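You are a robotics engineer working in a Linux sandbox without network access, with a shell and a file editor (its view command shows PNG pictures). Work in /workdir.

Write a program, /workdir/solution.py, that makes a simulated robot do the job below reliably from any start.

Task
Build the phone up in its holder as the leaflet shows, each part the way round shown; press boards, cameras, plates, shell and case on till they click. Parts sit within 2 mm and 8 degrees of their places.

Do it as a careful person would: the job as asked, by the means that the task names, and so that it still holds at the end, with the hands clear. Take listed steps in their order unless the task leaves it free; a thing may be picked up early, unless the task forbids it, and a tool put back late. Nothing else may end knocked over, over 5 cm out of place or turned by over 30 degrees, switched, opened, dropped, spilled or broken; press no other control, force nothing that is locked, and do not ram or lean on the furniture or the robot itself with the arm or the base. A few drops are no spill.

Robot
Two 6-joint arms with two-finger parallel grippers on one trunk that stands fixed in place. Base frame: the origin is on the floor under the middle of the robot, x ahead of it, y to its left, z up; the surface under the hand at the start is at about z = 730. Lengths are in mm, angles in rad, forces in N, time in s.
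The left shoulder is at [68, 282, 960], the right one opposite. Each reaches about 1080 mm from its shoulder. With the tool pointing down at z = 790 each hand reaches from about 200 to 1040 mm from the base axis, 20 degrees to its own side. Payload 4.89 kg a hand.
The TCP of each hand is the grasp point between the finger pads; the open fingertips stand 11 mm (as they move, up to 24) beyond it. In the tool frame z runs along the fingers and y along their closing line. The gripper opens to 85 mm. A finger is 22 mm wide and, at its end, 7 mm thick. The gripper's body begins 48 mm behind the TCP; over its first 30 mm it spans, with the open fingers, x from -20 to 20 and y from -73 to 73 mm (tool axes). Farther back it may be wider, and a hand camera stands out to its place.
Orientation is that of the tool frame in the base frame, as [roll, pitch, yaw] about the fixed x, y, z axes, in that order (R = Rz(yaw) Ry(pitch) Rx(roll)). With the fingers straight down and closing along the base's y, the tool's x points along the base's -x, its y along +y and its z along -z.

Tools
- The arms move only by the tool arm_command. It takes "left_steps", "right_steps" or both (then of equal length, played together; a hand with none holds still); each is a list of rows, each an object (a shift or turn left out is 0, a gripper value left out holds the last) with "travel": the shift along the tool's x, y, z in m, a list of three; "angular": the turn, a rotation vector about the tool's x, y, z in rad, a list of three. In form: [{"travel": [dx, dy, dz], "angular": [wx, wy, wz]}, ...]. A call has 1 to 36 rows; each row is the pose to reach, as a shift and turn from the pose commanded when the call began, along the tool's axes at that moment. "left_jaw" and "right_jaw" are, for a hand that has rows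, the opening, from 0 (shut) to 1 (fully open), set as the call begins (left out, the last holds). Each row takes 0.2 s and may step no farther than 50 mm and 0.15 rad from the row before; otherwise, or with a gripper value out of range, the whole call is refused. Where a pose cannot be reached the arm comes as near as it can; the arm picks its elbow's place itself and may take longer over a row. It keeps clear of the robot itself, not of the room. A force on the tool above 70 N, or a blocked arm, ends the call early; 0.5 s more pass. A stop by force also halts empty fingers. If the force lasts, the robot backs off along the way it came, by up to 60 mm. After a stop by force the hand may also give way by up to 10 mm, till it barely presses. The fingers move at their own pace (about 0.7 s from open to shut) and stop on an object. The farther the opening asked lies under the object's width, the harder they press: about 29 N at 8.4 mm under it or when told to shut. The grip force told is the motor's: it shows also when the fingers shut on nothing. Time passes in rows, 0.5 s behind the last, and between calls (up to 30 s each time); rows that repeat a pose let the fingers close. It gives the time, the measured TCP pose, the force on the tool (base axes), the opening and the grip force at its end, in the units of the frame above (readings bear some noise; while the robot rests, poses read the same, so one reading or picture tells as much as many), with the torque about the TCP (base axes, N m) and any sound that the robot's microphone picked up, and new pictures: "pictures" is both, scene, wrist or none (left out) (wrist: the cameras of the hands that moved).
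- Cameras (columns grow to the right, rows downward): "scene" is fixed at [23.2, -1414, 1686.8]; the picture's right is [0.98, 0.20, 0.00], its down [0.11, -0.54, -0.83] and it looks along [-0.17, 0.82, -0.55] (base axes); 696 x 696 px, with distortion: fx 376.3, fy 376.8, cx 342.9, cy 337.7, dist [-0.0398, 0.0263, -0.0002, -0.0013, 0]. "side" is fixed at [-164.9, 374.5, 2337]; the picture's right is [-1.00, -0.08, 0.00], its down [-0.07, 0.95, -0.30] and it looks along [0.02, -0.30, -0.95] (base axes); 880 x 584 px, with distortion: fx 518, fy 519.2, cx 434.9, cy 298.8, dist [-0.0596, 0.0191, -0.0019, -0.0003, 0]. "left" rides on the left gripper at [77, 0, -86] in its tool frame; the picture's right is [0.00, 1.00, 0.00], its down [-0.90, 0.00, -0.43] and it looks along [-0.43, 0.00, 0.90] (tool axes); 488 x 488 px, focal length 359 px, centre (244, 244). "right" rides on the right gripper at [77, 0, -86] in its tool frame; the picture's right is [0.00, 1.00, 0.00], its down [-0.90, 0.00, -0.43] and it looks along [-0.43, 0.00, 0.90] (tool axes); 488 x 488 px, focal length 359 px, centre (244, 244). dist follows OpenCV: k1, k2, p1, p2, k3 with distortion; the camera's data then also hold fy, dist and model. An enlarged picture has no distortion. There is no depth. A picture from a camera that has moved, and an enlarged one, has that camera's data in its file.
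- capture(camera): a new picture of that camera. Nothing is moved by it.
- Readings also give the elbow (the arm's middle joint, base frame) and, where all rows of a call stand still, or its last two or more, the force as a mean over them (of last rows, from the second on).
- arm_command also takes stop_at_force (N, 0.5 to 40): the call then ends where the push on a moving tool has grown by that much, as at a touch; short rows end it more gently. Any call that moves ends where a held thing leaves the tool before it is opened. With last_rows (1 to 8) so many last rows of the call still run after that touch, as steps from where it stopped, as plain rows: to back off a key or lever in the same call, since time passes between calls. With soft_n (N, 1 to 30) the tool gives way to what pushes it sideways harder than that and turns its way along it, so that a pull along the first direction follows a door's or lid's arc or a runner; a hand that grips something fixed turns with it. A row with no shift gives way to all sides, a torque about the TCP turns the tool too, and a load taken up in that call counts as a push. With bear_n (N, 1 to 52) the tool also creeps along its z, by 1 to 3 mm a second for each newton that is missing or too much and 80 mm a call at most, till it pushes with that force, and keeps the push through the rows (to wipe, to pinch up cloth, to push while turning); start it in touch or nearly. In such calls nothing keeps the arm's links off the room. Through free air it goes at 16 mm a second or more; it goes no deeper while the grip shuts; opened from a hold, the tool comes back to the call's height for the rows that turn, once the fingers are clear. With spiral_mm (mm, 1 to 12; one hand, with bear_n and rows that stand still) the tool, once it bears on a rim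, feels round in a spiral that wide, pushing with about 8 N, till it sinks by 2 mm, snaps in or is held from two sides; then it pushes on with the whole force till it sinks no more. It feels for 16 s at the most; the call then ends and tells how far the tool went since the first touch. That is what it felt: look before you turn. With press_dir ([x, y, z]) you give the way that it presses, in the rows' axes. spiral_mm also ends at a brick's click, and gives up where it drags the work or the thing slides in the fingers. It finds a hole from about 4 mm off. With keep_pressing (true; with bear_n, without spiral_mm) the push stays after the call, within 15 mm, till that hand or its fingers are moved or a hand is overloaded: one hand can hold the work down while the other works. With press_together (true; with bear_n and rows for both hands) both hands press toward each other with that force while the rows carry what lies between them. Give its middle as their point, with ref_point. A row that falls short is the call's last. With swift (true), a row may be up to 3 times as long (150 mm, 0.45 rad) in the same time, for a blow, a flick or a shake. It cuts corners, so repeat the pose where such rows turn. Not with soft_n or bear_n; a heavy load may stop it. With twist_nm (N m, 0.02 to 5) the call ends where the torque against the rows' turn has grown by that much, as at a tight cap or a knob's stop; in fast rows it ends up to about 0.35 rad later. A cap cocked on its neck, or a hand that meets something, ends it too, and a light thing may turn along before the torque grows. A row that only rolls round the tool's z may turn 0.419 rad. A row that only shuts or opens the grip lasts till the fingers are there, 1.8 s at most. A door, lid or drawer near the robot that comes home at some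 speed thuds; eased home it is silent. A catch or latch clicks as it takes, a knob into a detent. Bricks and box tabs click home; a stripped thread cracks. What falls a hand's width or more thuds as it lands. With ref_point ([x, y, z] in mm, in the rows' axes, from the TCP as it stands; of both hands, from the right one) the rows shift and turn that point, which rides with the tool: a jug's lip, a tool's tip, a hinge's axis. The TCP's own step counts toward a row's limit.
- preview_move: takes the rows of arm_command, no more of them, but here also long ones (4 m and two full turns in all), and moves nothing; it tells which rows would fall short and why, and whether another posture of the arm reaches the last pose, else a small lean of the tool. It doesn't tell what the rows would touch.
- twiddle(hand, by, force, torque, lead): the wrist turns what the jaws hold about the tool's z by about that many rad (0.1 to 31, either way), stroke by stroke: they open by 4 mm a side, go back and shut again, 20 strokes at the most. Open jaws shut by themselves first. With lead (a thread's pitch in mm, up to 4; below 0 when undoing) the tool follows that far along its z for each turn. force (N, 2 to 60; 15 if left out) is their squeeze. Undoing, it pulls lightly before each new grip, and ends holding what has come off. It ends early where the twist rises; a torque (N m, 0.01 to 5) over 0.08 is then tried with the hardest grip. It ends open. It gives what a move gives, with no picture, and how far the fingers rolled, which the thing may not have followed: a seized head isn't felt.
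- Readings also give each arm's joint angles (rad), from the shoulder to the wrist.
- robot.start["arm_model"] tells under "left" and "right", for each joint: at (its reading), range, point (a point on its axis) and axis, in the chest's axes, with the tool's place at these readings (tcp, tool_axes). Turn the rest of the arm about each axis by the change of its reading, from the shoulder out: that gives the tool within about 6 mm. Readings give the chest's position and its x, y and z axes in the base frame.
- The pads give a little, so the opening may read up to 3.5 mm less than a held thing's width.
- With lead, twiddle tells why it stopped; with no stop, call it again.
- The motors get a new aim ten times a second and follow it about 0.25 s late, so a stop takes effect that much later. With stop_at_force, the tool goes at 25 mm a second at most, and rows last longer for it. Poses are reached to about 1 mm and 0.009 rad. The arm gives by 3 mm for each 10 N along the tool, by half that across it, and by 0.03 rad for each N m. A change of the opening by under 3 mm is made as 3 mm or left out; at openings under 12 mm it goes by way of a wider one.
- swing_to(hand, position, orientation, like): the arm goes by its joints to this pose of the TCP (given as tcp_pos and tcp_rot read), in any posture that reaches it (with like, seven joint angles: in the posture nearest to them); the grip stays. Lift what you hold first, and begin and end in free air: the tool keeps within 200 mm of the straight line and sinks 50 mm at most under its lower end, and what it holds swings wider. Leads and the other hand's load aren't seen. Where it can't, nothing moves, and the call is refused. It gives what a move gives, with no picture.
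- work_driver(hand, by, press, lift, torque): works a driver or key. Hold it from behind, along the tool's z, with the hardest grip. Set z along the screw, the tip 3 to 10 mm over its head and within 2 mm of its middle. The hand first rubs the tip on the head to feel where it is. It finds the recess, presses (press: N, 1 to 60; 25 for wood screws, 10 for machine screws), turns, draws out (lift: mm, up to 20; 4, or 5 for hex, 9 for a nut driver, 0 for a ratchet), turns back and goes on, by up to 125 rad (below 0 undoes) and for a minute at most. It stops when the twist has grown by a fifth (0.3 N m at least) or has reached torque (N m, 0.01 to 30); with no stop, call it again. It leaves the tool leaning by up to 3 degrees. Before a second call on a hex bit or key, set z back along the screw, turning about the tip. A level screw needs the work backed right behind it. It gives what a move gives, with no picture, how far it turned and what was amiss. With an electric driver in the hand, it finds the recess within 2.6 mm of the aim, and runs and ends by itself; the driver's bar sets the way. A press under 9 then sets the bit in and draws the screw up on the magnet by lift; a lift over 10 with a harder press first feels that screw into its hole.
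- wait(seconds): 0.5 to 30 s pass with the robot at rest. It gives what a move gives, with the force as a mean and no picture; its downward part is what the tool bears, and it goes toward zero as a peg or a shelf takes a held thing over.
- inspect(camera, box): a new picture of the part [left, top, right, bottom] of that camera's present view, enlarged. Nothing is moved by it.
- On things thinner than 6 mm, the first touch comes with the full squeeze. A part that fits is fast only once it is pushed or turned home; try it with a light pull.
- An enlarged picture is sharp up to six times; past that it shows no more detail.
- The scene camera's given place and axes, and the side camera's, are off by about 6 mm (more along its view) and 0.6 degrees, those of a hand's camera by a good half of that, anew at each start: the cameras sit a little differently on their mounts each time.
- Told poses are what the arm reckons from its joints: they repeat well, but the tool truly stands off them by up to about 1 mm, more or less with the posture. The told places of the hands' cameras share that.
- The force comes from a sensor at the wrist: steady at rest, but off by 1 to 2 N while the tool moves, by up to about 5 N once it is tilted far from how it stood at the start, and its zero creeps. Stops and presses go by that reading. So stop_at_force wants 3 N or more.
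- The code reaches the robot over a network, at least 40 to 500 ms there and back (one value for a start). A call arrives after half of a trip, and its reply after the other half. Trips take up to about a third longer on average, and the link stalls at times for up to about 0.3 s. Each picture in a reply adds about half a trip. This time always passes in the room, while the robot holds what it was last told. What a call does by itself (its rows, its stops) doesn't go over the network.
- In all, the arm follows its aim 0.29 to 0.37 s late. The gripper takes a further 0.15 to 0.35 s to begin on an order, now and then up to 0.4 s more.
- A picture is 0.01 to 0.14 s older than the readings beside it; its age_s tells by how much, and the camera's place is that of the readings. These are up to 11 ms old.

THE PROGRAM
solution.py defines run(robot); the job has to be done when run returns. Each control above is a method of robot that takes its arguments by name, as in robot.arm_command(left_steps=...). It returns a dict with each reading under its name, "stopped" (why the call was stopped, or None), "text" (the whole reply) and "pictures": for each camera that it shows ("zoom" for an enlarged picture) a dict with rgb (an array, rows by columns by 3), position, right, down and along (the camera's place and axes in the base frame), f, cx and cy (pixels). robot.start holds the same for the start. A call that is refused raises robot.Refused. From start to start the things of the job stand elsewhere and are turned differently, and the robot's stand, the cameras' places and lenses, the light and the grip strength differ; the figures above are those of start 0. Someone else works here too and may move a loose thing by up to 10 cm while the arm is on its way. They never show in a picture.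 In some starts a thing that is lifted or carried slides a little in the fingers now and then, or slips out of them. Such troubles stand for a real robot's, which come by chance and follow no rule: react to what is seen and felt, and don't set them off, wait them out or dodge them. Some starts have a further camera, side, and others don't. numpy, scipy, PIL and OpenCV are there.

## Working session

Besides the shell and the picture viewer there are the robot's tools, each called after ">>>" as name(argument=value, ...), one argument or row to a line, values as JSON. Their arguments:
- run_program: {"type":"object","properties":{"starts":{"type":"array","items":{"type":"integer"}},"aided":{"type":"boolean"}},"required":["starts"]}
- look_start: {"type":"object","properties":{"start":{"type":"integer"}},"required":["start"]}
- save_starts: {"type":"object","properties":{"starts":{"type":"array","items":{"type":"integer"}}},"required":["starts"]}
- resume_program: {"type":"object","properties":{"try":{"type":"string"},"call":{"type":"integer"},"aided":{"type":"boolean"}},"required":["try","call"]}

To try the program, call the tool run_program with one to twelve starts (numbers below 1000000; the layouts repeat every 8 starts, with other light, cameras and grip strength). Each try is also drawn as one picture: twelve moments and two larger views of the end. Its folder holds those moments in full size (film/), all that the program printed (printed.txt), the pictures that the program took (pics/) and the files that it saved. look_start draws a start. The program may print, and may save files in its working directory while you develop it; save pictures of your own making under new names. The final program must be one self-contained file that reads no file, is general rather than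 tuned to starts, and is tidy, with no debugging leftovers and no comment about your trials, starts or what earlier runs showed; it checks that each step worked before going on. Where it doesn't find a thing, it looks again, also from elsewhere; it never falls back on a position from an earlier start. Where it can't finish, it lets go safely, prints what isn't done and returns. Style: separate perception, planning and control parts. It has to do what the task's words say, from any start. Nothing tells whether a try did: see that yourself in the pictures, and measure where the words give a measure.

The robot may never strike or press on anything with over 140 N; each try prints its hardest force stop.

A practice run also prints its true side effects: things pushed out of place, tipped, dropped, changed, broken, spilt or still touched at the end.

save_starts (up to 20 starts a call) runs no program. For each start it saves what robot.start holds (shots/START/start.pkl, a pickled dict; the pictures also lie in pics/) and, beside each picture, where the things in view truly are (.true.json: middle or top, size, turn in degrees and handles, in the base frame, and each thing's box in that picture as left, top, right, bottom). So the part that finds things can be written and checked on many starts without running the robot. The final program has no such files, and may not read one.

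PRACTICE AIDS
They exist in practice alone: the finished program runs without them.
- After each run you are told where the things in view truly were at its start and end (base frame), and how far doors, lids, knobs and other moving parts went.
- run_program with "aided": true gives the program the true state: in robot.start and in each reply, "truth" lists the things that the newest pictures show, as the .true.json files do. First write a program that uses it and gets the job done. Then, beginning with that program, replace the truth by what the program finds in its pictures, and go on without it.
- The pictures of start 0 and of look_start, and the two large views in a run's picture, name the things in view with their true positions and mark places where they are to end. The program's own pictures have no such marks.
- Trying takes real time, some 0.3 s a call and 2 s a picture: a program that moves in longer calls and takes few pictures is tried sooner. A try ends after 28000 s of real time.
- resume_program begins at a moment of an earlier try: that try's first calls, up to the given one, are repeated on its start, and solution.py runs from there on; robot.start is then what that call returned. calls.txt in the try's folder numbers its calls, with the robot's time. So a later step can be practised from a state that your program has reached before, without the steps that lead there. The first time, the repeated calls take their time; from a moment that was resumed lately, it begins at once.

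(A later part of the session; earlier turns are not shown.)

```bash
cd /workdir && cat dev/src/50_job.py
```

```text
# ======================================================================================
# The job
# ======================================================================================

TABLE_HEIGHT = 730.0
CLICK_FORCES = (22, 31, 40)
PINCH_FORCE = 7     # on what a flat part lies on; it keeps the fingertips from riding up over the part's edges
HANDLINGS = 18
CERTAIN = 0.95      # the score from which a close sighting is believed at once
VIEW_SPAN = 225.0


class Worker:
    """One arm's share of the job."""

    def __init__(self, robot, side, fitted):
        self.arm, self.fitted = Arm(robot, side), fitted
        self.sign = 1 if side == 'left' else -1
        self.parts = [part for part in PARTS if part.side == side]
        self.home = placed(upright(), (470, 400 * self.sign, TABLE_HEIGHT + 280))
        self.bench = None
        self.imprint = None     # how the part in the hand looked when it was gripped

    # ---- Getting about and looking ----

    def travel(self, target, jaw=None):
        self.arm.travel(target, self.bench.height(SAFE) if self.bench else TABLE_HEIGHT + 100, jaw)

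    def park(self):
        try:
            self.travel(self.home, WIDEST)
        except OutOfReach:
            self.arm.unwind(self.home)

    def withdraw(self):
        """Parks the arm if it can be, whatever came before."""
        try:
            self.park()
        except (Trouble, self.arm.robot.Refused) as trouble:
            print(f'Not parked: {trouble}.')

    def view(self, point, yaw, pitch, distance, radius=None):
        """A picture of the point with the open hand turned and leant so, in degrees.

        The hand keeps to the middle of the bench, and leans outwards for what lies beside that.
        """
        frame = self.bench.chassis if self.bench else np.eye(4)
        aside = apply(inv(frame), point)[1]
        roll = turn(EX, np.sign(aside) * np.arcsin(np.clip((abs(aside) - VIEW_SPAN) / distance, 0, 0.6)))
        self.travel(viewpoint(point, frame @ roll @ upright(yaw, pitch), distance, self.arm.camera), WIDEST)
        return self.arm.look(point, radius) if radius else self.arm.look()

    @staticmethod
    def mask(view, solids):
        for S in solids:
            view.hide(apply(S, CUBE))

    def close_views(self, part, T):
        shape = SHAPES[part.name]
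        middle = apply(T, shape.middle)
        views = [self.view(middle, 0, pitch, 200 + shape.radius / 2, shape.radius + 11) for pitch in (27, -10)]
        for view in views:
            if part is SIM and self.bench.in_slot(T):
                view.hide(apply(self.bench.chassis, ABOVE_SLOT))
            elif self.bench.over_chassis(middle):
                view.rim = self.bench.height(RIBS)
        return views

    # ---- Learning the bench ----

    def get_bearings(self):
        """Finds the chassis and the tray, and by the empty chassis calibrates the camera and the fingers."""
        arm = self.arm
        for x, y in ((560, 0), (560, 200), (560, -200), (400, 0)):
            view = self.view(np.array([x, y, TABLE_HEIGHT]), 0, 25, 380)
            score, chassis = find_flat('chassis from afar', view, TABLE_HEIGHT - MAT, rad(np.arange(0, 360, 8)), 3)
            if score < 1:
                continue
            self.bench = Bench(arm.side, chassis, self.fitted, arm.reachable)
            middle = apply(chassis, (0, 0, FLOOR))
            views = [self.view(middle, yaw * self.sign, pitch, 200, 72) for yaw, pitch in ((0, 25), (0, -10), (60, 0), (-90, 0))]
            mount, chassis, quality = calibrate(views, chassis)
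            if quality > 0.75:
                break
            self.bench = None
        else:
            raise Trouble('no empty chassis is to be seen')
        arm.mount, self.bench.chassis = mount, chassis
        floor = chassis @ shift(0, -10, FLOOR) @ upright() @ inv(arm.tips(0))
        self.travel(shift(z=8) @ floor, 0)
        if not arm.feel(shift(z=-6) @ floor):
            raise Trouble('the floor of the chassis is not where it was seen')
        arm.go(shift(z=-1.2) @ arm.aim)
        arm.stretch[2] += arm.tcp[2, 3] - floor[2, 3]
        self.travel(shift(z=8) @ floor, 16)
        tips = arm.tcp @ arm.tips(arm.opening)
        arm.stretch[:2] += find_fingers(arm.look(apply(tips, (PAD_HALF_WIDTH, 0, -5)), 18), tips, arm.opening)
        view = self.view(apply(chassis, (-40, 190 * self.sign, TRAY)), 0, 25, 420)
        score, self.bench.tray = find_flat('tray', view, self.bench.height(TRAY), heading(chassis) + rad(np.arange(-30, 31, 3)), 4)
        if score < 1:
            raise Trouble(f'the {arm.side} tray is not to be seen')
        x, y = SHAPES['tray'].size[:2] / 2 - 12
        views = [self.view(apply(self.bench.tray, (end * x, -self.sign * y, 0)), 0, 25, 200, 36) for end in (1, -1)]
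        self.bench.tray = refine_flat('tray', views, self.bench.tray)

    def survey(self):
        """Looks over the tray and notes where its parts lie now."""
        bench = self.bench
        view = self.view(bench.tray[:3, 3], 0, 25, 400, 142)
        self.mask(view, bench.blocks(HOLDER_BLOCKS + CHASSIS_BLOCKS[:1]))
        waiting = [part for part in self.parts if part not in self.fitted]
        elsewhere = {part: T for part, T in bench.loose.items() if not pick_pixels(view.clear, view.project([T[:3, 3]]))[0]}
        waiting = [part for part in waiting if part not in elsewhere]
        found = sort_out(waiting, view, bench.height(TRAY + 4), bench.loose)
        found = {part: best_way_round(part, T, bench.loose.get(part, bench.chassis)) for part, T in found.items()}
        bench.loose = {**elsewhere, **found}

    def examine(self, part, T):
        """How well close views bear out that the part lies at about T, and its pose there."""
        bench, shape = self.bench, SHAPES[part.name]
        for _ in range(2):
            views = self.close_views(part, T)
            if np.allclose(T, bench.delivery(part)):
                sighting = in_place(part, views, T)
                if sighting.markings > 0.3 and sighting.score() > 0.85 and bench.delivered(part, sighting.pose):
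                    return CERTAIN, sighting.pose
            sighting = measure(part, views, T)
            moved = norm(apply(sighting.pose, shape.middle) - apply(T, shape.middle))
            T = bench.rested(part, sighting.pose)
            if sighting.score() < 0.6 or moved < 9:
                break
        return sighting.score() * bench.can_lie(part, T), T

    def guesses(self, part):
        """Poses at which the part may lie: where it was last, then what pictures from round about suggest."""
        bench = self.bench
        last = bench.loose.pop(part, None)
        if last is not None:
            yield last
        centre = (bench.stand(part) if last is None else last)[:3, 3]
        spots = [apply(bench.chassis, (x, y * self.sign, TRAY + 4)) for x in (-170, 0, 110) for y in (-130, 20, 170, 320)]
        spots = [np.r_[centre[:2], bench.height(TRAY + 4)], apply(bench.chassis, (0, 0, FLOOR + 4))] + spots
        for yaw in (0, 40 * self.sign):
            for spot in sorted(spots, key=lambda spot: norm(spot[:2] - centre[:2])):
                view = self.view(spot, yaw, 25, 340, 115)
                self.mask(view, [S for other, T in bench.loose.items() for S in T @ part_solids(other)])
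                if spot[2] < bench.height(0):
                    self.mask(view, bench.blocks(HOLDER_BLOCKS + CHASSIS_BLOCKS[:1]))
                yield from (sighting.pose for sighting in search(part, view, spot[2])[:3] if sighting.score() > 0.85)

    def locate(self, part):
        """The part's pose: the first that close views leave in no doubt, or else the likeliest."""
        bench, tried, best = self.bench, [], (0.8, None)
        last = bench.loose.get(part, bench.chassis)
        for guess in self.guesses(part):
            if not any(bench.is_at(guess, other, 3, 9, 15) for other in tried):
                tried.append(guess)
                best = max(best, self.examine(part, guess), key=lambda result: result[0])
            if best[0] >= CERTAIN:
                break
        if best[1] is None:
            raise Lost(f'the {part.name} is not to be found')
        bench.loose[part] = best_way_round(part, best[1], last)
        return bench.loose[part]

    # ---- Handling a part ----

    def pick(self, part, T, grasp):
        """Grips the part; gives its pose in the tool's frame."""
        arm, shape = self.arm, SHAPES[part.name]
        tool = grasp.tips @ inv(arm.tips(grasp.width))
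        rise = shape.size.max() * np.sin(tilt(inv(levelled(T)) @ T)) / 2 + 14
        self.travel(shift(*(rise * grasp.way)) @ T @ tool, grasp.width + 2 * grasp.slack)
        arm.trim(grasp.way)
        sighting = follow(part, arm.look(apply(T, shape.middle), shape.radius + 5), T, arm.tcp)
        if sighting.score() < 0.7 or norm(sighting.pose[:3, 3] - T[:3, 3]) > 2.5:
            raise Trouble(f'the {part.name} no longer lies where it was')
        T = shift(*(sighting.pose[:2, 3] - T[:2, 3])) @ T
        if arm.lower(T @ tool, grasp.way) > 1.5:
            raise Trouble(f'the fingers met something beside the {part.name}')
        touching = arm.aim
        if grasp.bite < SHALLOW and arm.feel(shift(*(-1.5 * grasp.way)) @ touching):
            touching = arm.aim
            arm.go(shift(*(-PINCH_FORCE / ARM_STIFFNESS * grasp.way)) @ touching, step=3)
        arm.set_jaw(grasp.width - 1.5)
        arm.go(touching, step=3, rest=3, jaw=grasp.width - 6)
        if not -4 < arm.opening - grasp.width < 1.5:
            raise Trouble(f'the fingers did not close on the {part.name}')
        held = inv(arm.tcp) @ T
        held[1, 3] += arm.stretch[1] - apply(held, part_solids(part)[0][:3, 3])[1]
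        view = arm.look(apply(arm.tcp @ held, shape.middle), shape.radius + 5)
        sighting, self.imprint = as_gripped(part, view, arm.tcp @ held, arm.tcp)
        if sighting.score() < 0.6:
            raise Trouble(f'the {part.name} is not seen between the fingers')
        if angle_between(sighting.pose, T) > rad(6):
            raise Trouble(f'the {part.name} lies askew between the fingers')
        held = inv(arm.tcp) @ sighting.pose
        arm.load = apply(held, shape.corners)
        return held

    def check_hold(self, part, held, width):
        """The part's pose in the tool's frame as the camera sees it now."""
        arm, shape = self.arm, SHAPES[part.name]
        if arm.opening < width - 4:
            raise Trouble(f'the {part.name} slipped out of the fingers')
        view = arm.look(apply(arm.tcp @ held, shape.middle), shape.radius + 5)
        sighting = in_hand(self.imprint, view, arm.tcp @ held, arm.tcp)
        if sighting.edges < 0.45:
            raise Trouble(f'the {part.name} is not seen in the fingers')
        held = inv(arm.tcp) @ sighting.pose
        arm.load = apply(held, shape.corners)
        return held

    def set_down(self, part, held, width, goal):
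        """Carries the part to the goal, or as near above it as the fingers have room to open."""
        arm, bench = self.arm, self.bench
        self.travel(shift(z=bench.height(SAFE - 8) - goal[2, 3]) @ goal @ inv(held))
        held = self.check_hold(part, held, width)
        drop = release_height(goal @ inv(held) @ arm.tips(width), width, bench.obstacles(part), margin=0.4)[0]
        target = shift(z=drop) @ goal @ inv(held)
        arm.go(shift(z=max(bench.height(14.5) - goal[2, 3] - drop, 7) if goal[2, 3] > bench.height(0) else 7) @ target, step=5)
        arm.trim()
        left = arm.lower(target)
        print('  drop %.1f left %.1f' % (drop, left), arm.force, untwist(inv(goal) @ arm.tcp @ held)[:3])

    def feed_slot(self, part, held, width, goal):
        """Carries the SIM carrier to its slot and feeds it in as far as the fingers allow."""
        arm, bench = self.arm, self.bench
        inwards = bench.chassis[:3, 0]
        before = goal @ shift(x=SLOT_ENTRY - SHAPES[part.name].size[0] - 5)
        self.travel(shift(z=12) @ before @ inv(held))
        held = self.check_hold(part, held, width)
        arm.go(shift(z=6) @ before @ inv(held), step=3)
        arm.trim()
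        arm.lower(before @ inv(held))
        held = self.check_hold(part, held, width)
        for y, z in ((0, 0), (0, 0.4), (0, -0.4), (0, 0.8), (0, -0.8), (0.6, 0), (-0.6, 0), (0, 1.2), (0, -1.2)):
            aside = shift(*(bench.chassis[:3, :3] @ (0, y, z)))
            arm.go(aside @ before @ shift(x=-1) @ inv(held), aside @ before @ shift(x=2.5) @ inv(held), step=3.6, rest=2)
            print('  try', y, z, untwist(inv(goal) @ arm.tcp @ held))
            arm.go(aside @ goal @ inv(held), step=1.5, stop_at_force=4)
            print('    got', untwist(inv(goal) @ arm.tcp @ held), arm.force)
            if (goal[:3, 3] - (arm.tcp @ held)[:3, 3]) @ inwards < 3:
                return
        arm.go(before @ inv(held), step=3)
        raise Trouble(f'the {part.name} does not go into its slot')

    def let_go(self, width):
        arm = self.arm
        arm.set_jaw(width + 3.6)
        arm.load = arm.load[:0]
        arm.go(shift(z=8) @ arm.aim, step=2.7, rest=0)

    def move(self, part, T, haste):
        """Takes the part one step nearer to its place."""
        arm, bench = self.arm, self.bench
        plan = bench.plan(part, T, haste)
        if plan is None:
            raise Trouble(f'there is no way to grip the {part.name}')
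        carry = self.feed_slot if part is SIM and np.allclose(plan.goal, bench.delivery(part)) else self.set_down
        width, origin = plan.grasp.width, None
        try:
            held = self.pick(part, T, plan.grasp)
            origin = arm.aim
            arm.go(shift(z=6) @ origin, step=2, rest=0)
            carry(part, held, width, plan.goal)
            bench.loose[part], bench.failed = plan.goal, []
        except Trouble:
            bench.failed.append(T @ plan.grasp.tips)
            if origin is not None and arm.opening > width - 4:
                self.travel(shift(z=10) @ origin)
                arm.lower(origin)
            elif origin is not None:
                bench.loose[part] = bench.fallen(part, arm.tcp @ held)
            raise
        finally:
            self.let_go(width)

    def press(self, part, heard):
        """Presses the part into its seat with the shut fingers; tells whether it sits home."""
        arm, seat = self.arm, self.bench.seat(part)
        x, y, pitch = part.thumb
        spot = seat @ shift(x, y, part.height)
        target = spot @ upright(0, pitch) @ shift(x=PAD_HALF_WIDTH * np.sign(pitch)) @ inv(arm.tips(0))

        def touch():
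            arm.feel(shift(z=-3) @ target)
            print('  touch %.2f' % (arm.tcp[2, 3] - target[2, 3]), arm.clicks - heard)
            return arm.tcp[2, 3] - target[2, 3]

        self.travel(shift(z=9) @ target, 0)
        arm.trim()
        proud = touch()
        if not -1.2 < proud < (2.6 if part.clicks else 0.9):
            self.bench.loose[part] = shift(z=proud / 2) @ seat
            return False
        for force in CLICK_FORCES if part.clicks else (6,):
            proud = arm.push(-EZ, force)[2, 3] - target[2, 3]
            print('  press %d %.2f' % (force, proud), arm.clicks - heard)
            if arm.clicks > heard or not part.clicks:
                return True
            touch()
        return False

    def push_in(self, part):
        """Pushes the SIM carrier home with the side of the shut fingers; tells whether it is flush."""
        arm, chassis = self.arm, self.bench.chassis
        flush = chassis @ shift(WALL - PAD_HALF_WIDTH, part.seat[1], -1.5) @ upright() @ inv(arm.tips(0))
        inwards = chassis[:3, 0]
        self.travel(shift(*(-(SLOT_ENTRY + 8) * inwards)) @ flush, 0)
        for force in (4, 8):
            arm.go(shift(*((1 + force / 3) * inwards)) @ flush, step=2, stop_at_force=force)
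            left = (flush[:3, 3] - arm.tcp[:3, 3]) @ inwards
            print('  pushed', left, arm.force)
            if left < 0.5:
                break
        arm.go(shift(*(-6 * inwards)) @ arm.aim, step=3)
        mouth = chassis @ shift(WALL, part.seat[1], part.seat[2] + part.height / 2)
        return left < 1 and slot_filled(self.view(mouth[:3, 3], 0, -30, 200, 24), mouth)

    def fit(self, part):
        """Brings the part to its place and makes it fast."""
        bench, heard = self.bench, self.arm.clicks
        self.survey()
        for count in range(HANDLINGS):
            try:
                T = self.locate(part)
                if not bench.delivered(part, T):
                    self.move(part, T, 0.6 * count)
                elif self.push_in(part) if part is SIM else self.press(part, heard):
                    del bench.loose[part]
                    self.fitted.append(part)
                    return
            except Lost:
                raise
            except Trouble as trouble:
                print(f'Trying again: {trouble}.')
                if isinstance(trouble, OutOfReach):
                    self.park()
        raise Trouble(f'the {part.name} could not be fitted')


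def assemble(workers, fitted):
    for side in ('right', 'left'):
        if workers[side].bench is None:
            workers[side].get_bearings()
            if side == 'right':
                workers[side].park()
    busy = workers['left']
    for part in PARTS[len(fitted):]:
        if workers[part.side] is not busy:
            busy.park()
            busy = workers[part.side]
        busy.fit(part)
    busy.park()


def run(robot):
    fitted = []
    workers = {side: Worker(robot, side, fitted) for side in ('left', 'right')}
    try:
        assemble(workers, fitted)
    except (Trouble, robot.Refused) as trouble:
        print(f'Stopped: {trouble}. Not done: {", ".join(part.name for part in PARTS if part not in fitted) or "nothing"}.')
        for worker in workers.values():
            worker.withdraw()
```

```bash
cd /workdir && cat dev/src/25_finding.py; cat dev/stress.py dev/hooks.py dev/build.py dev/sum.sh dev/log.sh dev/lay.py
```

```text
def overturned(part):
    """The other lies in which a part may come to rest; the large ones don't fall far enough to turn over."""
    lies = ((EX, 2), (EX, 1), (EY, 1), (EX, 3), (EY, 3)) if part.tumbles else ((EX, 2),) * int(SHAPES[part.name].radius < 30)
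    return [turn(axis, quarters * np.pi / 2) for axis, quarters in lies]


def scan(shape, view, z, rests, headings, cell_mm, count):
    """The best matches anywhere in a picture from above: scores and poses, with the middle at height z."""
    middle = view.ground(view.centre, z)
    step = max(1, round(cell_mm * view.scale(middle)))
    reach = len(view.rgb) // (2 * step)
    guesses = [centred(shape, turn(EZ, a) @ rest, middle) for rest in rests for a in headings]
    maps = np.array([match_map(shape, view.unhidden(), T, reach, step) for T in guesses])
    grid = np.stack(np.meshgrid(*[np.arange(-reach, reach + 1)] * 2), -1).reshape(-1, 2) * step + view.centre
    best, found = maps.max(0) * pick_pixels(view.clear, grid).reshape(maps.shape[1:]), []
    for _ in range(count):
        v, u = np.unravel_index(best.argmax(), best.shape)
        point = view.ground(view.centre + (np.array([u, v]) - reach) * step, z)
        found.append((best[v, u], centred(shape, guesses[maps[:, v, u].argmax()], point)))
        cv2.circle(best, (int(u), int(v)), int(max(shape.radius, 8) / cell_mm), -9, -1)
    return found


def stiffness(T, frame, shifts, turns):
    """A prior at T that allows these deviations (mm and rad) along the axes of frame."""
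    R = np.kron(np.eye(2), frame[:3, :3].T @ T[:3, :3])
    return T, R.T @ np.diag(1 / np.square(np.r_[shifts, turns])) @ R


def refine_flat(name, views, T):
    """The pose of a large level thing that lies at about T and at that height."""
    return levelled(refine(SHAPES[name], views, T, (12, 8, 5, 3), stiffness(T, np.eye(4), (50, 50, 0.1), (1e-3, 1e-3, 1))).pose)


def find_flat(name, view, z, headings, cell_mm):
    """A large level thing at about height z, from one picture from above."""
    shape = SHAPES[name]
    score, T = scan(shape, view, z + shape.middle[2], [np.eye(4)], headings, cell_mm, 1)[0]
    return score, refine_flat(name, [view], T)


def distant_shape(part):
    return SHAPES.get(part.name + ' from afar', SHAPES[part.name])


def glimpse(shape, view, T):
    """A part's pose from one distant picture, which tells little of its height."""
    reaches = (4, 3, 2) if shape.radius < 30 else (9, 6, 4, 2)
    sighting = refine(shape, [view], T, reaches, stiffness(T, np.eye(4), (20, 20, 3), (0.15, 0.15, 1)))
    shown = view.clear[shape.paint(view, sighting.pose) > 0]
    return sighting._replace(edges=sighting.edges * shown.sum() / max(shown.size, 1))


def search(part, view, z, any_lie=True):
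    """Where the part may lie in a picture from above, the likeliest first."""
    shape, sightings = distant_shape(part), []
    cell = np.clip(shape.radius / 14, 1.1, 3.5)
    headings = np.arange(0, 2 * np.pi / part.ways - 0.01, rad(15 if shape.radius < 30 else 7.5))
    spots = scan(shape, view, z + shape.middle[2], [np.eye(4)], headings, cell, 6)
    if any_lie and overturned(part):
        spots += scan(shape, view, z + shape.middle[2], overturned(part)[:3], headings, cell, 4)
    for _, T in spots:
        guesses = leanings(shape, T, rad([-5, 0, 5]), rad([24 if shape.radius < 30 else 8]))
        sightings += [max((glimpse(shape, view, G) for _, G in best_matches(shape, view, guesses, 3 * cell, cell / 2)[:3]),
                          key=Sighting.merit)]
    return sorted(sightings, key=Sighting.merit, reverse=True)


def sort_out(parts, view, z, known):
    """Poses for as many of the parts as a picture from above shows; known holds where they were last seen."""
    found = {}

    def claim(part, sighting):
        shape = SHAPES[part.name]
        free = pick_pixels(view.clear, view.project(apply(sighting.pose, [shape.middle])))[0]
        if part not in found and free and sighting.score() > 0.85:
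            found[part] = sighting.pose
            view.hide(apply(sighting.pose, shape.corners))

    parts = sorted(parts, key=lambda part: -SHAPES[part.name].radius)
    for part in parts:
        if part in known:
            sighting = glimpse(distant_shape(part), view, known[part])
            if sighting.markings > 0.3 or sighting.edges > 0.85:
                claim(part, sighting)
    for part in parts:
        if part not in found and SHAPES[part.name].radius > 12:
            claim(part, search(part, view, z, any_lie=False)[0])
    rivals = [(part, sighting) for part in parts if part not in found for sighting in search(part, view, z)]
    for rival in sorted(rivals, key=lambda rival: -rival[1].merit()):
        claim(*rival)
    return found


def measure(part, views, T):
    """The part's pose from close views, however it leans or lies; where lies look alike, the one nearest to T."""
    shape = SHAPES[part.name]
    middle = apply(T, shape.middle)
    best = None
    for turns, lie in product(([0], np.arange(1, 12 // part.ways) * np.pi / 6), [np.eye(4)] + overturned(part)):
        if best and (best.merit() > 1.15 or any(turns) and best.edges > 0.7):
            break
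        rest = centred(shape, levelled(T) @ lie, middle)
        guesses = leanings(shape, rest, turns, rad([20] if any(turns) else [14, 27]))
        free = stereo_fit(shape, views, [T] * (not best) + guesses, keep=3 if best else 5)
        flat = centred(shape, levelled(free.pose), apply(free.pose, shape.middle))
        level = refine(shape, views, flat, (8, 5, 3, 2), stiffness(flat, np.eye(4), (9, 9, 9), (1e-4, 1e-4, 1)))
        fit = level if level.score() > free.score() - 0.06 else free
        if best is None or fit.merit() > best.merit() + 0.03:
            best = fit
    return best


def in_place(part, views, T):
    """How well close views bear out that the part lies level at T, or a little proud of it."""
    shape = SHAPES[part.name]
    pixels = [best_shift(shape, view, T @ shift(z=0.7), 1.6, 0.2)[1] for view in views]
    starts = [centred(shape, T, meeting_point(views, pixels)[0]), T, T @ shift(z=1.5)]
    prior = stiffness(T, T, (2 if part is SIM else 0.6, 0.6, 1.5), (0.015, 0.08 if part is SIM else 0.015, 0.03))
    return max((refine(shape, views, G, (9, 6, 4, 2), prior) for G in starts), key=Sighting.score)


def slot_filled(view, mouth):
    """Whether the SIM slot, with its middle at mouth, is closed: an open one is darker than the wall around it."""
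    heights = np.arange(-2.4, 2.5, 0.2)
    slot, wall = (np.array([np.median(pick_pixels(view.channels[..., 0], view.project(apply(mouth, [(0, y, z) for y in span]))))
                            for z in heights]) for span in (np.arange(-5, 5.1), np.arange(-19, -9.9)))
    return np.convolve(slot / np.maximum(wall, 1), np.ones(7) / 7, 'valid').min() > 0.6


def find_fingers(view, tips, opening):
    """How far the fingertips stand beside the tip frame, along its x and y, from a picture of them."""
    shape = Shape([mark(side * (opening / 2 + offset), 20, width, 40, 0, colour) for side in (1, -1)
                   for offset, width, colour in ((0.82, 1.65, DARK), (4.22, 5.15, GREY))])
    front = pose((PAD_HALF_WIDTH, 0, 0), np.c_[-EY, -EZ, EX])
    fits = []
    for x in np.arange(-2, 2.1, 0.8):
        for y in np.arange(-2, 2.1, 0.8):
            T = tips @ shift(x, y) @ front
            fits.append(refine(shape, [view], T, (7, 4, 2), stiffness(T, tips, (2, 2, 0.01), (0.01, 0.01, 0.01))))
    best = max(fits, key=lambda fit: fit.edges)
    return (inv(tips) @ best.pose @ inv(front))[:2, 3] if best.edges > 0.5 else np.zeros(2)


def follow(part, view, T, tool):
    """The pose of a part that lies at about T, from the picture taken just before gripping it."""
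    shape = SHAPES[part.name]
    near = best_matches(shape, view, [T], 5, 0.4)[0][1]
    prior = stiffness(T, tool, (5, 5, 0.15), (0.02, 0.02, 0.1))
    return refine(shape, [view], near, (10, 6, 4, 3), prior)


def as_gripped(part, view, T, tool):
    """The pose of a part that has just been gripped at about T, and a copy of its shape with the edges as seen there."""
    shape = SHAPES[part.name]
    starts = [shift(*(x * tool[:3, 0])) @ T for x in (0, -0.8, 0.8)] + [best_matches(shape, view, [T], 2, 0.2)[0][1]]
    prior = stiffness(T, tool, (1.5, 1, 0.3), (0.02, 0.03, 0.02))
    sighting = max((refine(shape, [view], G, (10, 6, 4, 3), prior) for G in starts), key=Sighting.score)
    for angle in rad([-22, -11, 11, 22]):
        G = centred(shape, turn(tool[:3, 0], angle) @ T, apply(sighting.pose, shape.middle))
        rolled = refine(shape, [view], G, (10, 6, 4, 3), stiffness(G, tool, (1.5, 1, 0.6), (0.15, 0.03, 0.02)))
        sighting = rolled if rolled.edges > sighting.edges + 0.1 else sighting
    index = shape.outline(view, sighting.pose)[2]
    points, found, _, weight = trace(shape, view, sighting.pose, 4)
    seen = apply(view.inverse @ sighting.pose, points)
    seen[:, :2] = (found - view.centre) / view.f * seen[:, 2:]
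    imprint, clear = copy.copy(shape), weight > 0.7
    imprint.edges, imprint.owner, imprint.fillet = (rows[index[clear]] for rows in (shape.edges, shape.owner, shape.fillet))
    imprint.edges[:, 0] += (apply(inv(sighting.pose) @ view.pose, seen) - points)[clear]
    return sighting, imprint


def in_hand(imprint, view, T, tool):
    """The pose of a held part that was last known at T; it may have slid or swivelled between the pads."""
    still = refine(imprint, [view], T, (6, 4, 3), stiffness(T, tool, (1, 1, 0.3), (0.02, 0.03, 0.02)))
    if still.edges > 0.8:
        return still._replace(pose=T)
    middle = apply(T, imprint.middle)
    guesses = [centred(imprint, turn(tool[:3, 1], a) @ T, middle - d * EZ)
               for a in rad([0, -7, 7, -15, 15, -25, 25]) for d in (0, 1.5, 3, 6)]
    prior = stiffness(T, tool, (2, 1, 3), (0.02, 0.2, 0.02))
    slid = max((refine(imprint, [view], G, (10, 6, 4, 3, 2), prior)
                for _, G in best_matches(imprint, view, guesses, 8, np.clip(imprint.radius / 40, 0.3, 1))[:4]), key=Sighting.score)
    return slid if slid.edges > still.edges + 0.12 else still._replace(pose=T)


import random
FLIP, DROP, ONLY = (), 0.0, None
RND = None
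def rnd():
    global RND
    RND = RND or random.Random(int(SPY.start['left_tcp_pos'][0] * 10) + globals().get('SEED', 0)); return RND
def flip(w, part):
    b = w.bench; w.survey()
    for _ in range(4):
        T = w.locate(part); O = b.obstacles(part)
        plan = plan_handling(part, T, b.clearings(part, [turn(a, s * (np.pi - TIPPING)) for a in (EX, EY) for s in (1, -1)]), O, 6, b.reachable)
        done = plan is not None
        plan = plan or plan_handling(part, T, b.clearings(part, [np.eye(4)]), O, 6, b.reachable)
        _p(plan, b, part, T)
        if plan is None: return
        try:
            held = w.pick(part, T, plan.grasp); w.arm.go(shift(z=6) @ w.arm.aim, step=2, rest=0); w.set_down(part, held, plan.grasp.width, plan.goal)
            b.loose[part] = placed(b.chassis, np.r_[plan.goal[:2, 3], b.height(MAT)]) if done else plan.goal
        except Trouble as t: print('flip:', t); done = False
        w.let_go(plan.grasp.width)
        if done: return print('-- flipped')
_fit2 = Worker.fit
COUNT = {}
def fit2(w, part):
    global PART
    PART = None
    try:
        if part.name in FLIP: print('== flip', part.name); flip(w, part)
        PART = part; _fit2(w, part)
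    except Trouble as t:
        print('GAVE UP', t); w.fitted.append(part); w.bench.loose.pop(part, None); w.withdraw()
Worker.fit = fit2
PART = None
_play = Arm.play
def play(arm, poses, jaw=None, **o):
    if PART and len(arm.load) and len(poses) > 9 and not o and not COUNT.get(PART) and (ONLY is None or PART.name in ONLY) and norm(poses[-1][:2, 3] - arm.aim[:2, 3]) > 30 and rnd().random() < DROP:
        COUNT[PART] = 1; k = rnd().randint(1, len(poses) - 5); width = arm.opening
        if _play(arm, poses[:k]):
            _play(arm, poses[k:k + 3], width + 6); _play(arm, [arm.aim] * 3, width - 6); arm.stopped = 'injected drop'
            print('  DROP at', apply(inv(WORKERS[arm.side].bench.chassis) @ arm.tcp, arm.load.mean(0)).round())
        return False
    return _play(arm, poses, jaw, **o)
Arm.play = play
# ---------------- dev hooks ----------------
import pickle, base64, time, traceback, builtins
np.set_printoptions(precision=2, suppress=True, linewidth=170)
STATE = None
SKIP = ()
class Spy:
    def __init__(s, robot, n=0): s._r, s.n, s.start, s.Refused, s.truth, s.log = robot, n, robot.start, robot.Refused, {}, []
    def __getattr__(s, k):
        f = getattr(s._r, k)
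        def g(**a):
            r = s.last = f(**a); s.n += 1
            for t in r.get('truth') or []: s.truth[t['name']] = t
            for l in r.get('text', '').splitlines():
                if l.startswith('heard') or (k == 'arm_command' and 'short' in l): print('  #%d' % s.n, l[:170])
            if r.get('stopped') and 'changed by as much' not in r['stopped']: print('  #%d' % s.n, r['stopped'][:170])
            return r
        return g
SPY = None; WORKERS = None; REC = []
def rel(T, part):
    b = WORKERS[part.side].bench; x = untwist(inv(b.chassis) @ T); return '%s %s' % (x[:3].round(1), np.degrees(x[3:]).round(1))
def off(A, B):
    x = untwist(inv(A) @ B); return '%s %s' % (x[:3], np.degrees(x[3:]).round(1))
def wrap(owner, name, after):
    f = owner[name] if isinstance(owner, dict) else getattr(owner, name)
    def g(*a, **k):
        r = f(*a, **k); after(r, *a, **k); return r
    owner.__setitem__(name, g) if isinstance(owner, dict) else setattr(owner, name, g)
def _look(v, arm, *a): v.call = SPY.n; LOOKED[SPY.n] = (v.pose, arm.tcp)
LOOKED = {}
wrap(Arm, 'look', _look)
def rec(kind, part, views, T, r, tool=None):
    REC.append(dict(kind=kind, part=part.name, calls=[v.call for v in views], poses=[v.pose for v in views], clear=[np.packbits(v.clear) for v in views] if any(v.clear[8:-8,8:-8].min()==0 for v in views) else None, T=T, out=r.pose, tool=tool, score=(r.edges, r.colour), chassis=WORKERS[part.side].bench.chassis))
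def _m(r, part, views, T):
    rec('measure', part, views, T, r); b = WORKERS[part.side].bench
    print(' #%d measure %.2f/%.2f/%.2f' % (SPY.n, *r[1:]), 'seat ' + off(b.seat(part), best_way_round(part, r.pose, b.chassis)) if norm(r.pose[:2, 3] - b.seat(part)[:2, 3]) < 15 else rel(r.pose, part))
wrap(globals(), 'measure', _m)
def _f(kind):
    def g(r, part, view, T, tool): rec(kind, part, [view], T, r, tool); print(' #%d %s %.2f/%.2f' % (SPY.n, kind, r.edges, r.colour), off(T, r.pose), 'open %.1f' % WORKERS[part.side].arm.opening)
    return g
wrap(globals(), 'follow', _f('follow')); wrap(globals(), 'as_gripped', lambda r, *a: _f('gripped')(r[0], *a))
def _h(r, imp, view, T, tool):
    part = next(p for p in PARTS if SHAPES[p.name].prisms is imp.prisms); rec('in_hand', part, [view], T, r, tool)
    print(' #%d in_hand %.2f' % (SPY.n, r.edges), '' if r.pose is T else 'SLID %s %.1f' % (tool[:3, :3].T @ (apply(r.pose, imp.middle) - apply(T, imp.middle)), np.degrees(angle_between(T, r.pose))), 'open %.1f' % WORKERS[part.side].arm.opening)
wrap(globals(), 'in_hand', _h)
def _ip(r, part, views, T): rec('in_place', part, views, T, r); print(' #%d in_place %.2f/%.2f/%.2f' % (SPY.n, *r[1:]), off(T, r.pose))
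wrap(globals(), 'in_place', _ip)
wrap(Bench, 'can_lie', lambda r, *a: r or print(' cannot lie there'))
def _p(p, b, part, T, *_):
    if p is None: return print(' no plan')
    g = p.grasp; e = lambda M: '%.0f/%.0f' % (np.degrees(attitude(M)[2]), np.degrees(np.arccos(min(1, -M[2, 2]))) * np.sign(M[2, 0] + 1e-6))
    print(' plan %.1f w %.1f bite %.1f slack %.1f at %s pick %s -> %s %s' % (p.cost, g.width, g.bite, g.slack, g.tips[:3, 3].round(1), e(T @ g.tips), (inv(b.chassis) @ p.goal)[:3, 3].round(), e(p.goal @ g.tips)))
wrap(Bench, 'plan', _p)
def _b(r, w): print('bearings', w.arm.side, w.bench.chassis[:3, 3], 'stretch', w.arm.stretch, 'tray', off(w.bench.chassis, w.bench.tray))
wrap(Worker, 'get_bearings', _b)
def _s(r, w):
    miss = [p.name for p in w.parts if p not in w.fitted and p not in w.bench.loose]
    if miss: print(' #%d survey misses' % SPY.n, miss)
wrap(Worker, 'survey', _s)
def state():
    return dict(n=SPY.n, fitted=[p.name for p in WORKERS['left'].fitted], **{k: dict(camera=w.arm.camera, mount=w.arm.mount, stretch=w.arm.stretch, aim=w.arm.aim, chassis=w.bench.chassis, tray=w.bench.tray, loose={p.name: T for p, T in w.bench.loose.items()}) for k, w in WORKERS.items() if w.bench})
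STATES = {}
def _ti(s, *a):
    Exception.__init__(s, *a)
    for w in (WORKERS or {}).values():
        if w.bench and norm(w.arm.aim[:3, 3] - w.home[:3, 3]) > 1: print('  #%d T: tcp-aim' % SPY.n, w.arm.tcp[:3, 3] - w.arm.aim[:3, 3], 'F', w.arm.force, 'open', w.arm.opening, (w.arm.stopped or '')[:60])
Trouble.__init__ = _ti
_fit = Worker.fit
def fit(w, part):
    STATES[SPY.n] = state(); print('== %s (call %d, cpu %.0f)' % (part.name, SPY.n, time.process_time()))
    if part.name in SKIP: return w.fitted.append(part)
    return _fit(w, part)
Worker.fit = fit
_assemble = assemble
def assemble(workers, fitted):
    global WORKERS
    WORKERS = workers
    if STATE:
        PN = {p.name: p for p in PARTS}; fitted += [PN[n] for n in STATE['fitted']]
        for k, w in workers.items():
            d = STATE[k]; w.arm.camera, w.arm.mount, w.arm.stretch, w.arm.aim = d['camera'], d['mount'], d['stretch'], d['aim']
            w.bench = Bench(k, d['chassis'], fitted, w.arm.reachable); w.bench.tray = d['tray']; w.bench.loose = {PN[n]: T for n, T in d['loose'].items()}
    return (globals().get('experiment') or _assemble)(workers, fitted)
_run = run
def run(robot):
    global SPY
    SPY = Spy(robot, STATE['n'] if STATE else 0)
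    if STATE:
        SPY.start = dict(SPY.wait(seconds=0.5)); SPY.start['pictures'] = {k: SPY.capture(camera=k)['pictures'][k] for k in ('left', 'right')}
    try: _run(SPY)
    except Exception: print(traceback.format_exc()[-900:])
    finally:
        if WORKERS and all(w.bench for w in WORKERS.values()): STATES[SPY.n] = state()
        pickle.dump(dict(rec=REC, states=STATES, looked=LOOKED), open('dev.pkl', 'wb')); print('end call', SPY.n, 'cpu %.0f' % time.process_time()); print('.' * 2600)
"""build.py [hooks.py] [x.py ...] [@run:call]"""
import sys,glob,os,pickle,base64
d=os.path.dirname(os.path.abspath(__file__))
src=''.join(open(f).read() for f in sorted(glob.glob(d+'/src/[0-9]*.py')))
src=src.rstrip('\n')+'\n'
for f in sys.argv[1:]:
    if f.startswith('@'):
        r,c=f[1:].split(':'); st=pickle.load(open(f'{d}/../runs/{r}/dev.pkl','rb'))['states'][int(c)]
        src+='\nSTATE = pickle.loads(base64.b64decode(%r))\n'%base64.b64encode(pickle.dumps(st))
    elif '=' in f: src+='\n'+f+'\n'
    else: src+='\n\n'+open(os.path.join(d,f)).read()
open(d+'/../solution.py','w').write(src)
#!/bin/bash
# sum.sh run : one line per start
for d in /workdir/runs/$1_start*; do echo -n "${d##*_start}: "; awk '/^== /{printf "|%s ",substr($2,1,4)} /^ plan/{printf "p"} /no plan/{printf "N"} /SLID/{printf "S"} /  DROP/{printf "D"} / nudge/{printf "n"} /left the tool/&&/^  #/&&!/T: tcp/{printf "L"} /^Trying/{printf "!"} /  touch /{if($2>2.2||$2<-0.6)printf "(%.1f)",$2} /  press /{if($4>0)printf "*"; else printf "."} /pushed/{printf ">%.0f",$2} /GAVE UP/{printf " GAVEUP "} /Trouble:|Error|Not done/{printf "\n   %s",$0} /^end call/{printf " [%s,%s]",$3,$5}' $d/printed.txt; echo; done
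#!/bin/bash
# log.sh run from-part lines
awk -v p="$2" '$0 ~ "^== "p {on=1} on' /workdir/runs/$1/printed.txt | grep -v '^\.\.\.' | head -${3:-30} | cut -c1-150 | sed 's/  */ /g'
def lay(w, part, goal=None, yaw=0):
    b = w.bench; w.survey(); T = w.locate(part)
    if goal is None:
        O = b.obstacles(part); S = part_solids(part)
        goal = next(G for m in (16, 13, 10) for x in range(100, -101, -10) for y in range(-50, 51, 5) for G in [b.tray @ shift(x, y) @ turn(EZ, rad(yaw))] if headroom(grown(G @ S, m, 0), O)[0] < 0.1)
    plan = plan_handling(part, T, [(goal, 0)], b.obstacles(part), 6, b.reachable)
    _p(plan, b, part, T)
    held = w.pick(part, T, plan.grasp); w.arm.go(shift(z=6) @ w.arm.aim, step=2, rest=0)
    w.set_down(part, held, plan.grasp.width, goal); w.let_go(plan.grasp.width); b.loose[part] = goal
    return goal
```

```bash
cd /workdir && bash dev/sum.sh 027; bash dev/log.sh 027_start0 "boar" 44
```

```text
0: |flip p|main pp!pp*|larg p*|smal p*|vibr pp!p(5.0)pp.|earp p.|flip p|char pppp*|flip p|loud pppp.|batt p.|flip p|boar pL!pL!pL!p!pL!pL!pL!pL!pL!pL!pL!p!pL!pL!pL!pL!pL!pL! GAVEUP |flip p|ante p!p!pL!pL!pL!pL!pL!pL!pL!pL!pL!pL!pL!pL!pL!pL!pL!pL! GAVEUP |rear p*|flip p|SIM pL!p!p!p!p!p!p!p!p!pL!ppp>-1|bump p.* [1812,169]
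5: |flip p|main ppp*|larg p*|smal p*|vibr p.|earp pp.|flip p|char ppp*|flip p|loud ppp.|batt p.|flip p|boar pL!pL!pL!p!p!p!p!p!p!p!p!p!p!p!p!p!p!pL! GAVEUP |flip pL|ante pp!pp*|rear p.*|flip p|SIM pL!p!p!pL!p!ppp!p>14>-1|bump p.* [1388,126]
6: |flip p|main ppp*|larg p*|smal p*|vibr p.|earp ppp.|flip p|char ppp*|flip p|loud p.|batt p.|flip pS|boar pL!pL!p!pL!pL!pL!pL!pL!pL!pL!pL!pL!pL!pL!pL!pL!pL!pL! GAVEUP |flip p|ante ppL*|rear p.*|flip p|SIM p!ppL!pLp!p>14>-1|bump p.* [1269,107]
== board shield (call 775, cpu 98)
 #784 measure 0.37/0.37/0.69 [-141. 9.4 -22.8] [155.7 49.9 -21.3]
 #788 measure 0.81/0.81/0.77 [-146.1 11.9 -19.5] [ 71.8 165. -0. ]
 plan 15.5 w 26.1 bite 0.5 slack 2.5 at [-1.4 0. -8.5] pick -47/55 -> [-95. 0. -4.] 0/-50
 #793 follow 0.77/0.94 [-0.02 0.01 0.19] [0.8 0.3 0.1] open 31.2
 #798 stopped in row 4 (left hand): the held thing left the tool; the commanded pose is now the measured one
 #798 T: tcp-aim [0. 0. 0.] F [ 3.2 -0.5 -1.7] open 28.9 stopped in row 4 (left hand): the held thing left the tool; 
Trying again: the fingers did not close on the board shield.
 #805 measure 0.79/0.79/0.82 [-145.8 13.2 -19.8] [165.3 -71.3 0. ]
 plan 15.9 w 34.1 bite 0.5 slack 2.5 at [ 0. -2.8 -8.5] pick 43/55 -> [-95. 0. -7.] 0/-50
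 #809 follow 0.77/0.83 [-0.43 0.45 -0.24] [ 3.2 -0.4 0.1] open 39.1
 #813 stopped in row 2 (left hand): the held thing left the tool; the commanded pose is now the measured one
 #814 T: tcp-aim [0.5 0.22 0.7 ] F [-3.8 -5.9 2. ] open 28.9 
Trying again: the fingers did not close on the board shield.
 #821 measure 0.80/0.80/0.82 [-141.9 8.2 -19.7] [164.7 -72.7 0. ]
 plan 16.4 w 26.1 bite 0.5 slack 2.5 at [-1.4 0. -8.5] pick -47/55 -> [-95. 0. -4.] 0/-50
 #825 follow 0.59/0.94 [-0.48 -0.01 -0.47] [ 0.5 0.6 -0. ] open 31.5
 #830 stopped in row 5 (left hand): the held thing left the tool; the commanded pose is now the measured one
 #831 T: tcp-aim [0.03 0.56 1.56] F [ 2.6 -1.7 2.4] open 19.8 
Trying again: the fingers did not close on the board shield.
 #838 measure 0.79/0.79/0.85 [-143.6 9.2 -19.8] [164.4 -73.3 0. ]
 plan 17.8 w 26.1 bite 0.5 slack 2.5 at [ 6.3 0. -8.5] pick -48/55 -> [-95. 0. -4.] 0/-50
 #842 follow 0.71/0.96 [-0.31 -0.22 -0.21] [ 0.2 0.6 -0. ] open 30.8
 #848 T: tcp-aim [1.23 0.02 1.46] F [ 2.7 -2.8 0.7] open 20.5 
Trying again: the fingers did not close on the board shield.
 #855 measure 0.80/0.80/0.84 [-143.8 10.2 -19.8] [164.4 -73.3 0. ]
 plan 17.7 w 34.1 bite 0.5 slack 2.5 at [ 0. -0. -8.5] pick 42/55 -> [-95. 0. -7.] 0/-50
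 #859 follow 0.75/0.87 [ 0.15 0.56 -0.36] [ 3.4 -0.5 0.2] open 39.1
 #865 stopped in row 4 (left hand): the held thing left the tool; the commanded pose is now the measured one
 #865 T: tcp-aim [0. 0. 0.] F [-3.8 -4.8 0.6] open 26.2 stopped in row 4 (left hand): the held thing left the tool; 
Trying again: the fingers did not close on the board shield.
 #872 measure 0.80/0.80/0.80 [-143.6 9. -19.6] [163.7 -75. 0. ]
 plan 18.6 w 26.1 bite 0.5 slack 2.5 at [-1.4 0. -8.5] pick -49/55 -> [-95. 0. -4.] 0/-50
 #877 follow 0.75/0.95 [-0.06 -0. 0.12] [0.8 0.2 0.1] open 31.5
 #882 stopped in row 3 (left hand): the held thing left the tool; the commanded pose is now the measured one
 #883 T: tcp-aim [ 1.03 -0.13 1.36] F [ 2.7 -1. 2.4] open 20.1 
Trying again: the fingers did not close on the board shield.
 #890 measure 0.78/0.78/0.87 [-143.8 8.9 -19.6] [163.3 -75.7 0. ]
 plan 19.3 w 34.1 bite 0.5 slack 2.5 at [ 0. 1.4 -8.5] pick 40/55 -> [-95. 0. -7.] 0/-50
 #893 follow 0.77/0.87 [-0.13 0.5 -0.29] [ 3.3 -0.2 0. ] open 38.8
 #897 stopped in row 5 (left hand): the held thing left the tool; the commanded pose is now the measured one
 #898 T: tcp-aim [0.12 0.07 0.8 ] F [-4.6 -4.4 2.3] open 29.3 
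Trying again: the fingers did not close on the board shield.
 #905 measure 0.78/0.78/0.78 [-146.6 11.7 -19.7] [163.5 -75.2 0. ]
```

```bash
cd /workdir && cat dev/src/20_perception.py | sed -n 1,420p | grep -n "^def \|^class \|    def " 
```

```text
5:def rounded_rectangle(sx, sy, radius):
15:def prism_hull(p):
24:def prism_edges(p, spacing):
31:    def spread(length, least):
57:class Shape:
60:    def __init__(self, prisms):
75:    def paint(self, view, T):
88:    def outline(self, view, T, labels=None):
107:def pick_pixels(image, pixels):
119:def tint(rgb):
126:def told_pose(picture):
131:class View:
134:    def __init__(self, picture, nominal, mount):
148:    def remount(self, mount):
152:    def project(self, points):
156:    def ray(self, pixel):
159:    def ground(self, pixel, z):
163:    def scale(self, point):
167:    def hide(self, points):
171:    def unhidden(self):
176:    def field(self, step):
188:def tint_agreement(seen, expected):
194:def face_samples(shape, view, labels, count=48):
212:def match_map(shape, view, T, reach, step):
233:def best_shift(shape, view, T, reach_mm, cell_mm):
244:def edge_profiles(view, pixels, normals, reach):
258:def trace(shape, view, T, reach):
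279:class Sighting(namedtuple('Sighting', 'pose edges markings colour')):
282:    def score(self):
285:    def merit(self):
290:def refine(shape, views, T, reaches=(8, 5, 3, 2), prior=None):
321:def support(shape, views, poses):
338:def meeting_point(views, pixels):
345:def centred(shape, T, point):
350:def best_matches(shape, view, guesses, reach_mm, cell_mm):
360:def leanings(shape, T, turns, tilts):
368:def heading_of(T):
374:def stereo_fit(shape, views, guesses, reach_mm=9, keep=5):
389:def calibrate(views, chassis):
400:        def misses(x):
```

```bash
cd /workdir && cat dev/show.py && python dev/show.py 400 4 027_0:787,788,793,809,825,842,859,877
```

```text
"""show.py size cols run:call,call ...: overlays of the records at these calls"""
from lib import *
ims=[]
for a in sys.argv[3:]:
    r,want=a.split(':'); r=r.replace('_','_start'); want=[int(c) for c in want.split(',')]; done=set()
    for e in recs(r)[::-1][::-1]:
        if e['calls'][-1] in want and (e['calls'][-1],e['kind']) not in done:
            done.add((e['calls'][-1],e['kind']))
            for k,c in enumerate(e['calls']):
                ims.append(label(overlay(rview(r,e,k),[(SHAPES[e['part']],e['out'])]),'%s %d %s'%(r[9:],c,e['kind'])))
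sheet(ims,int(sys.argv[2]),'a',int(sys.argv[1]))
```

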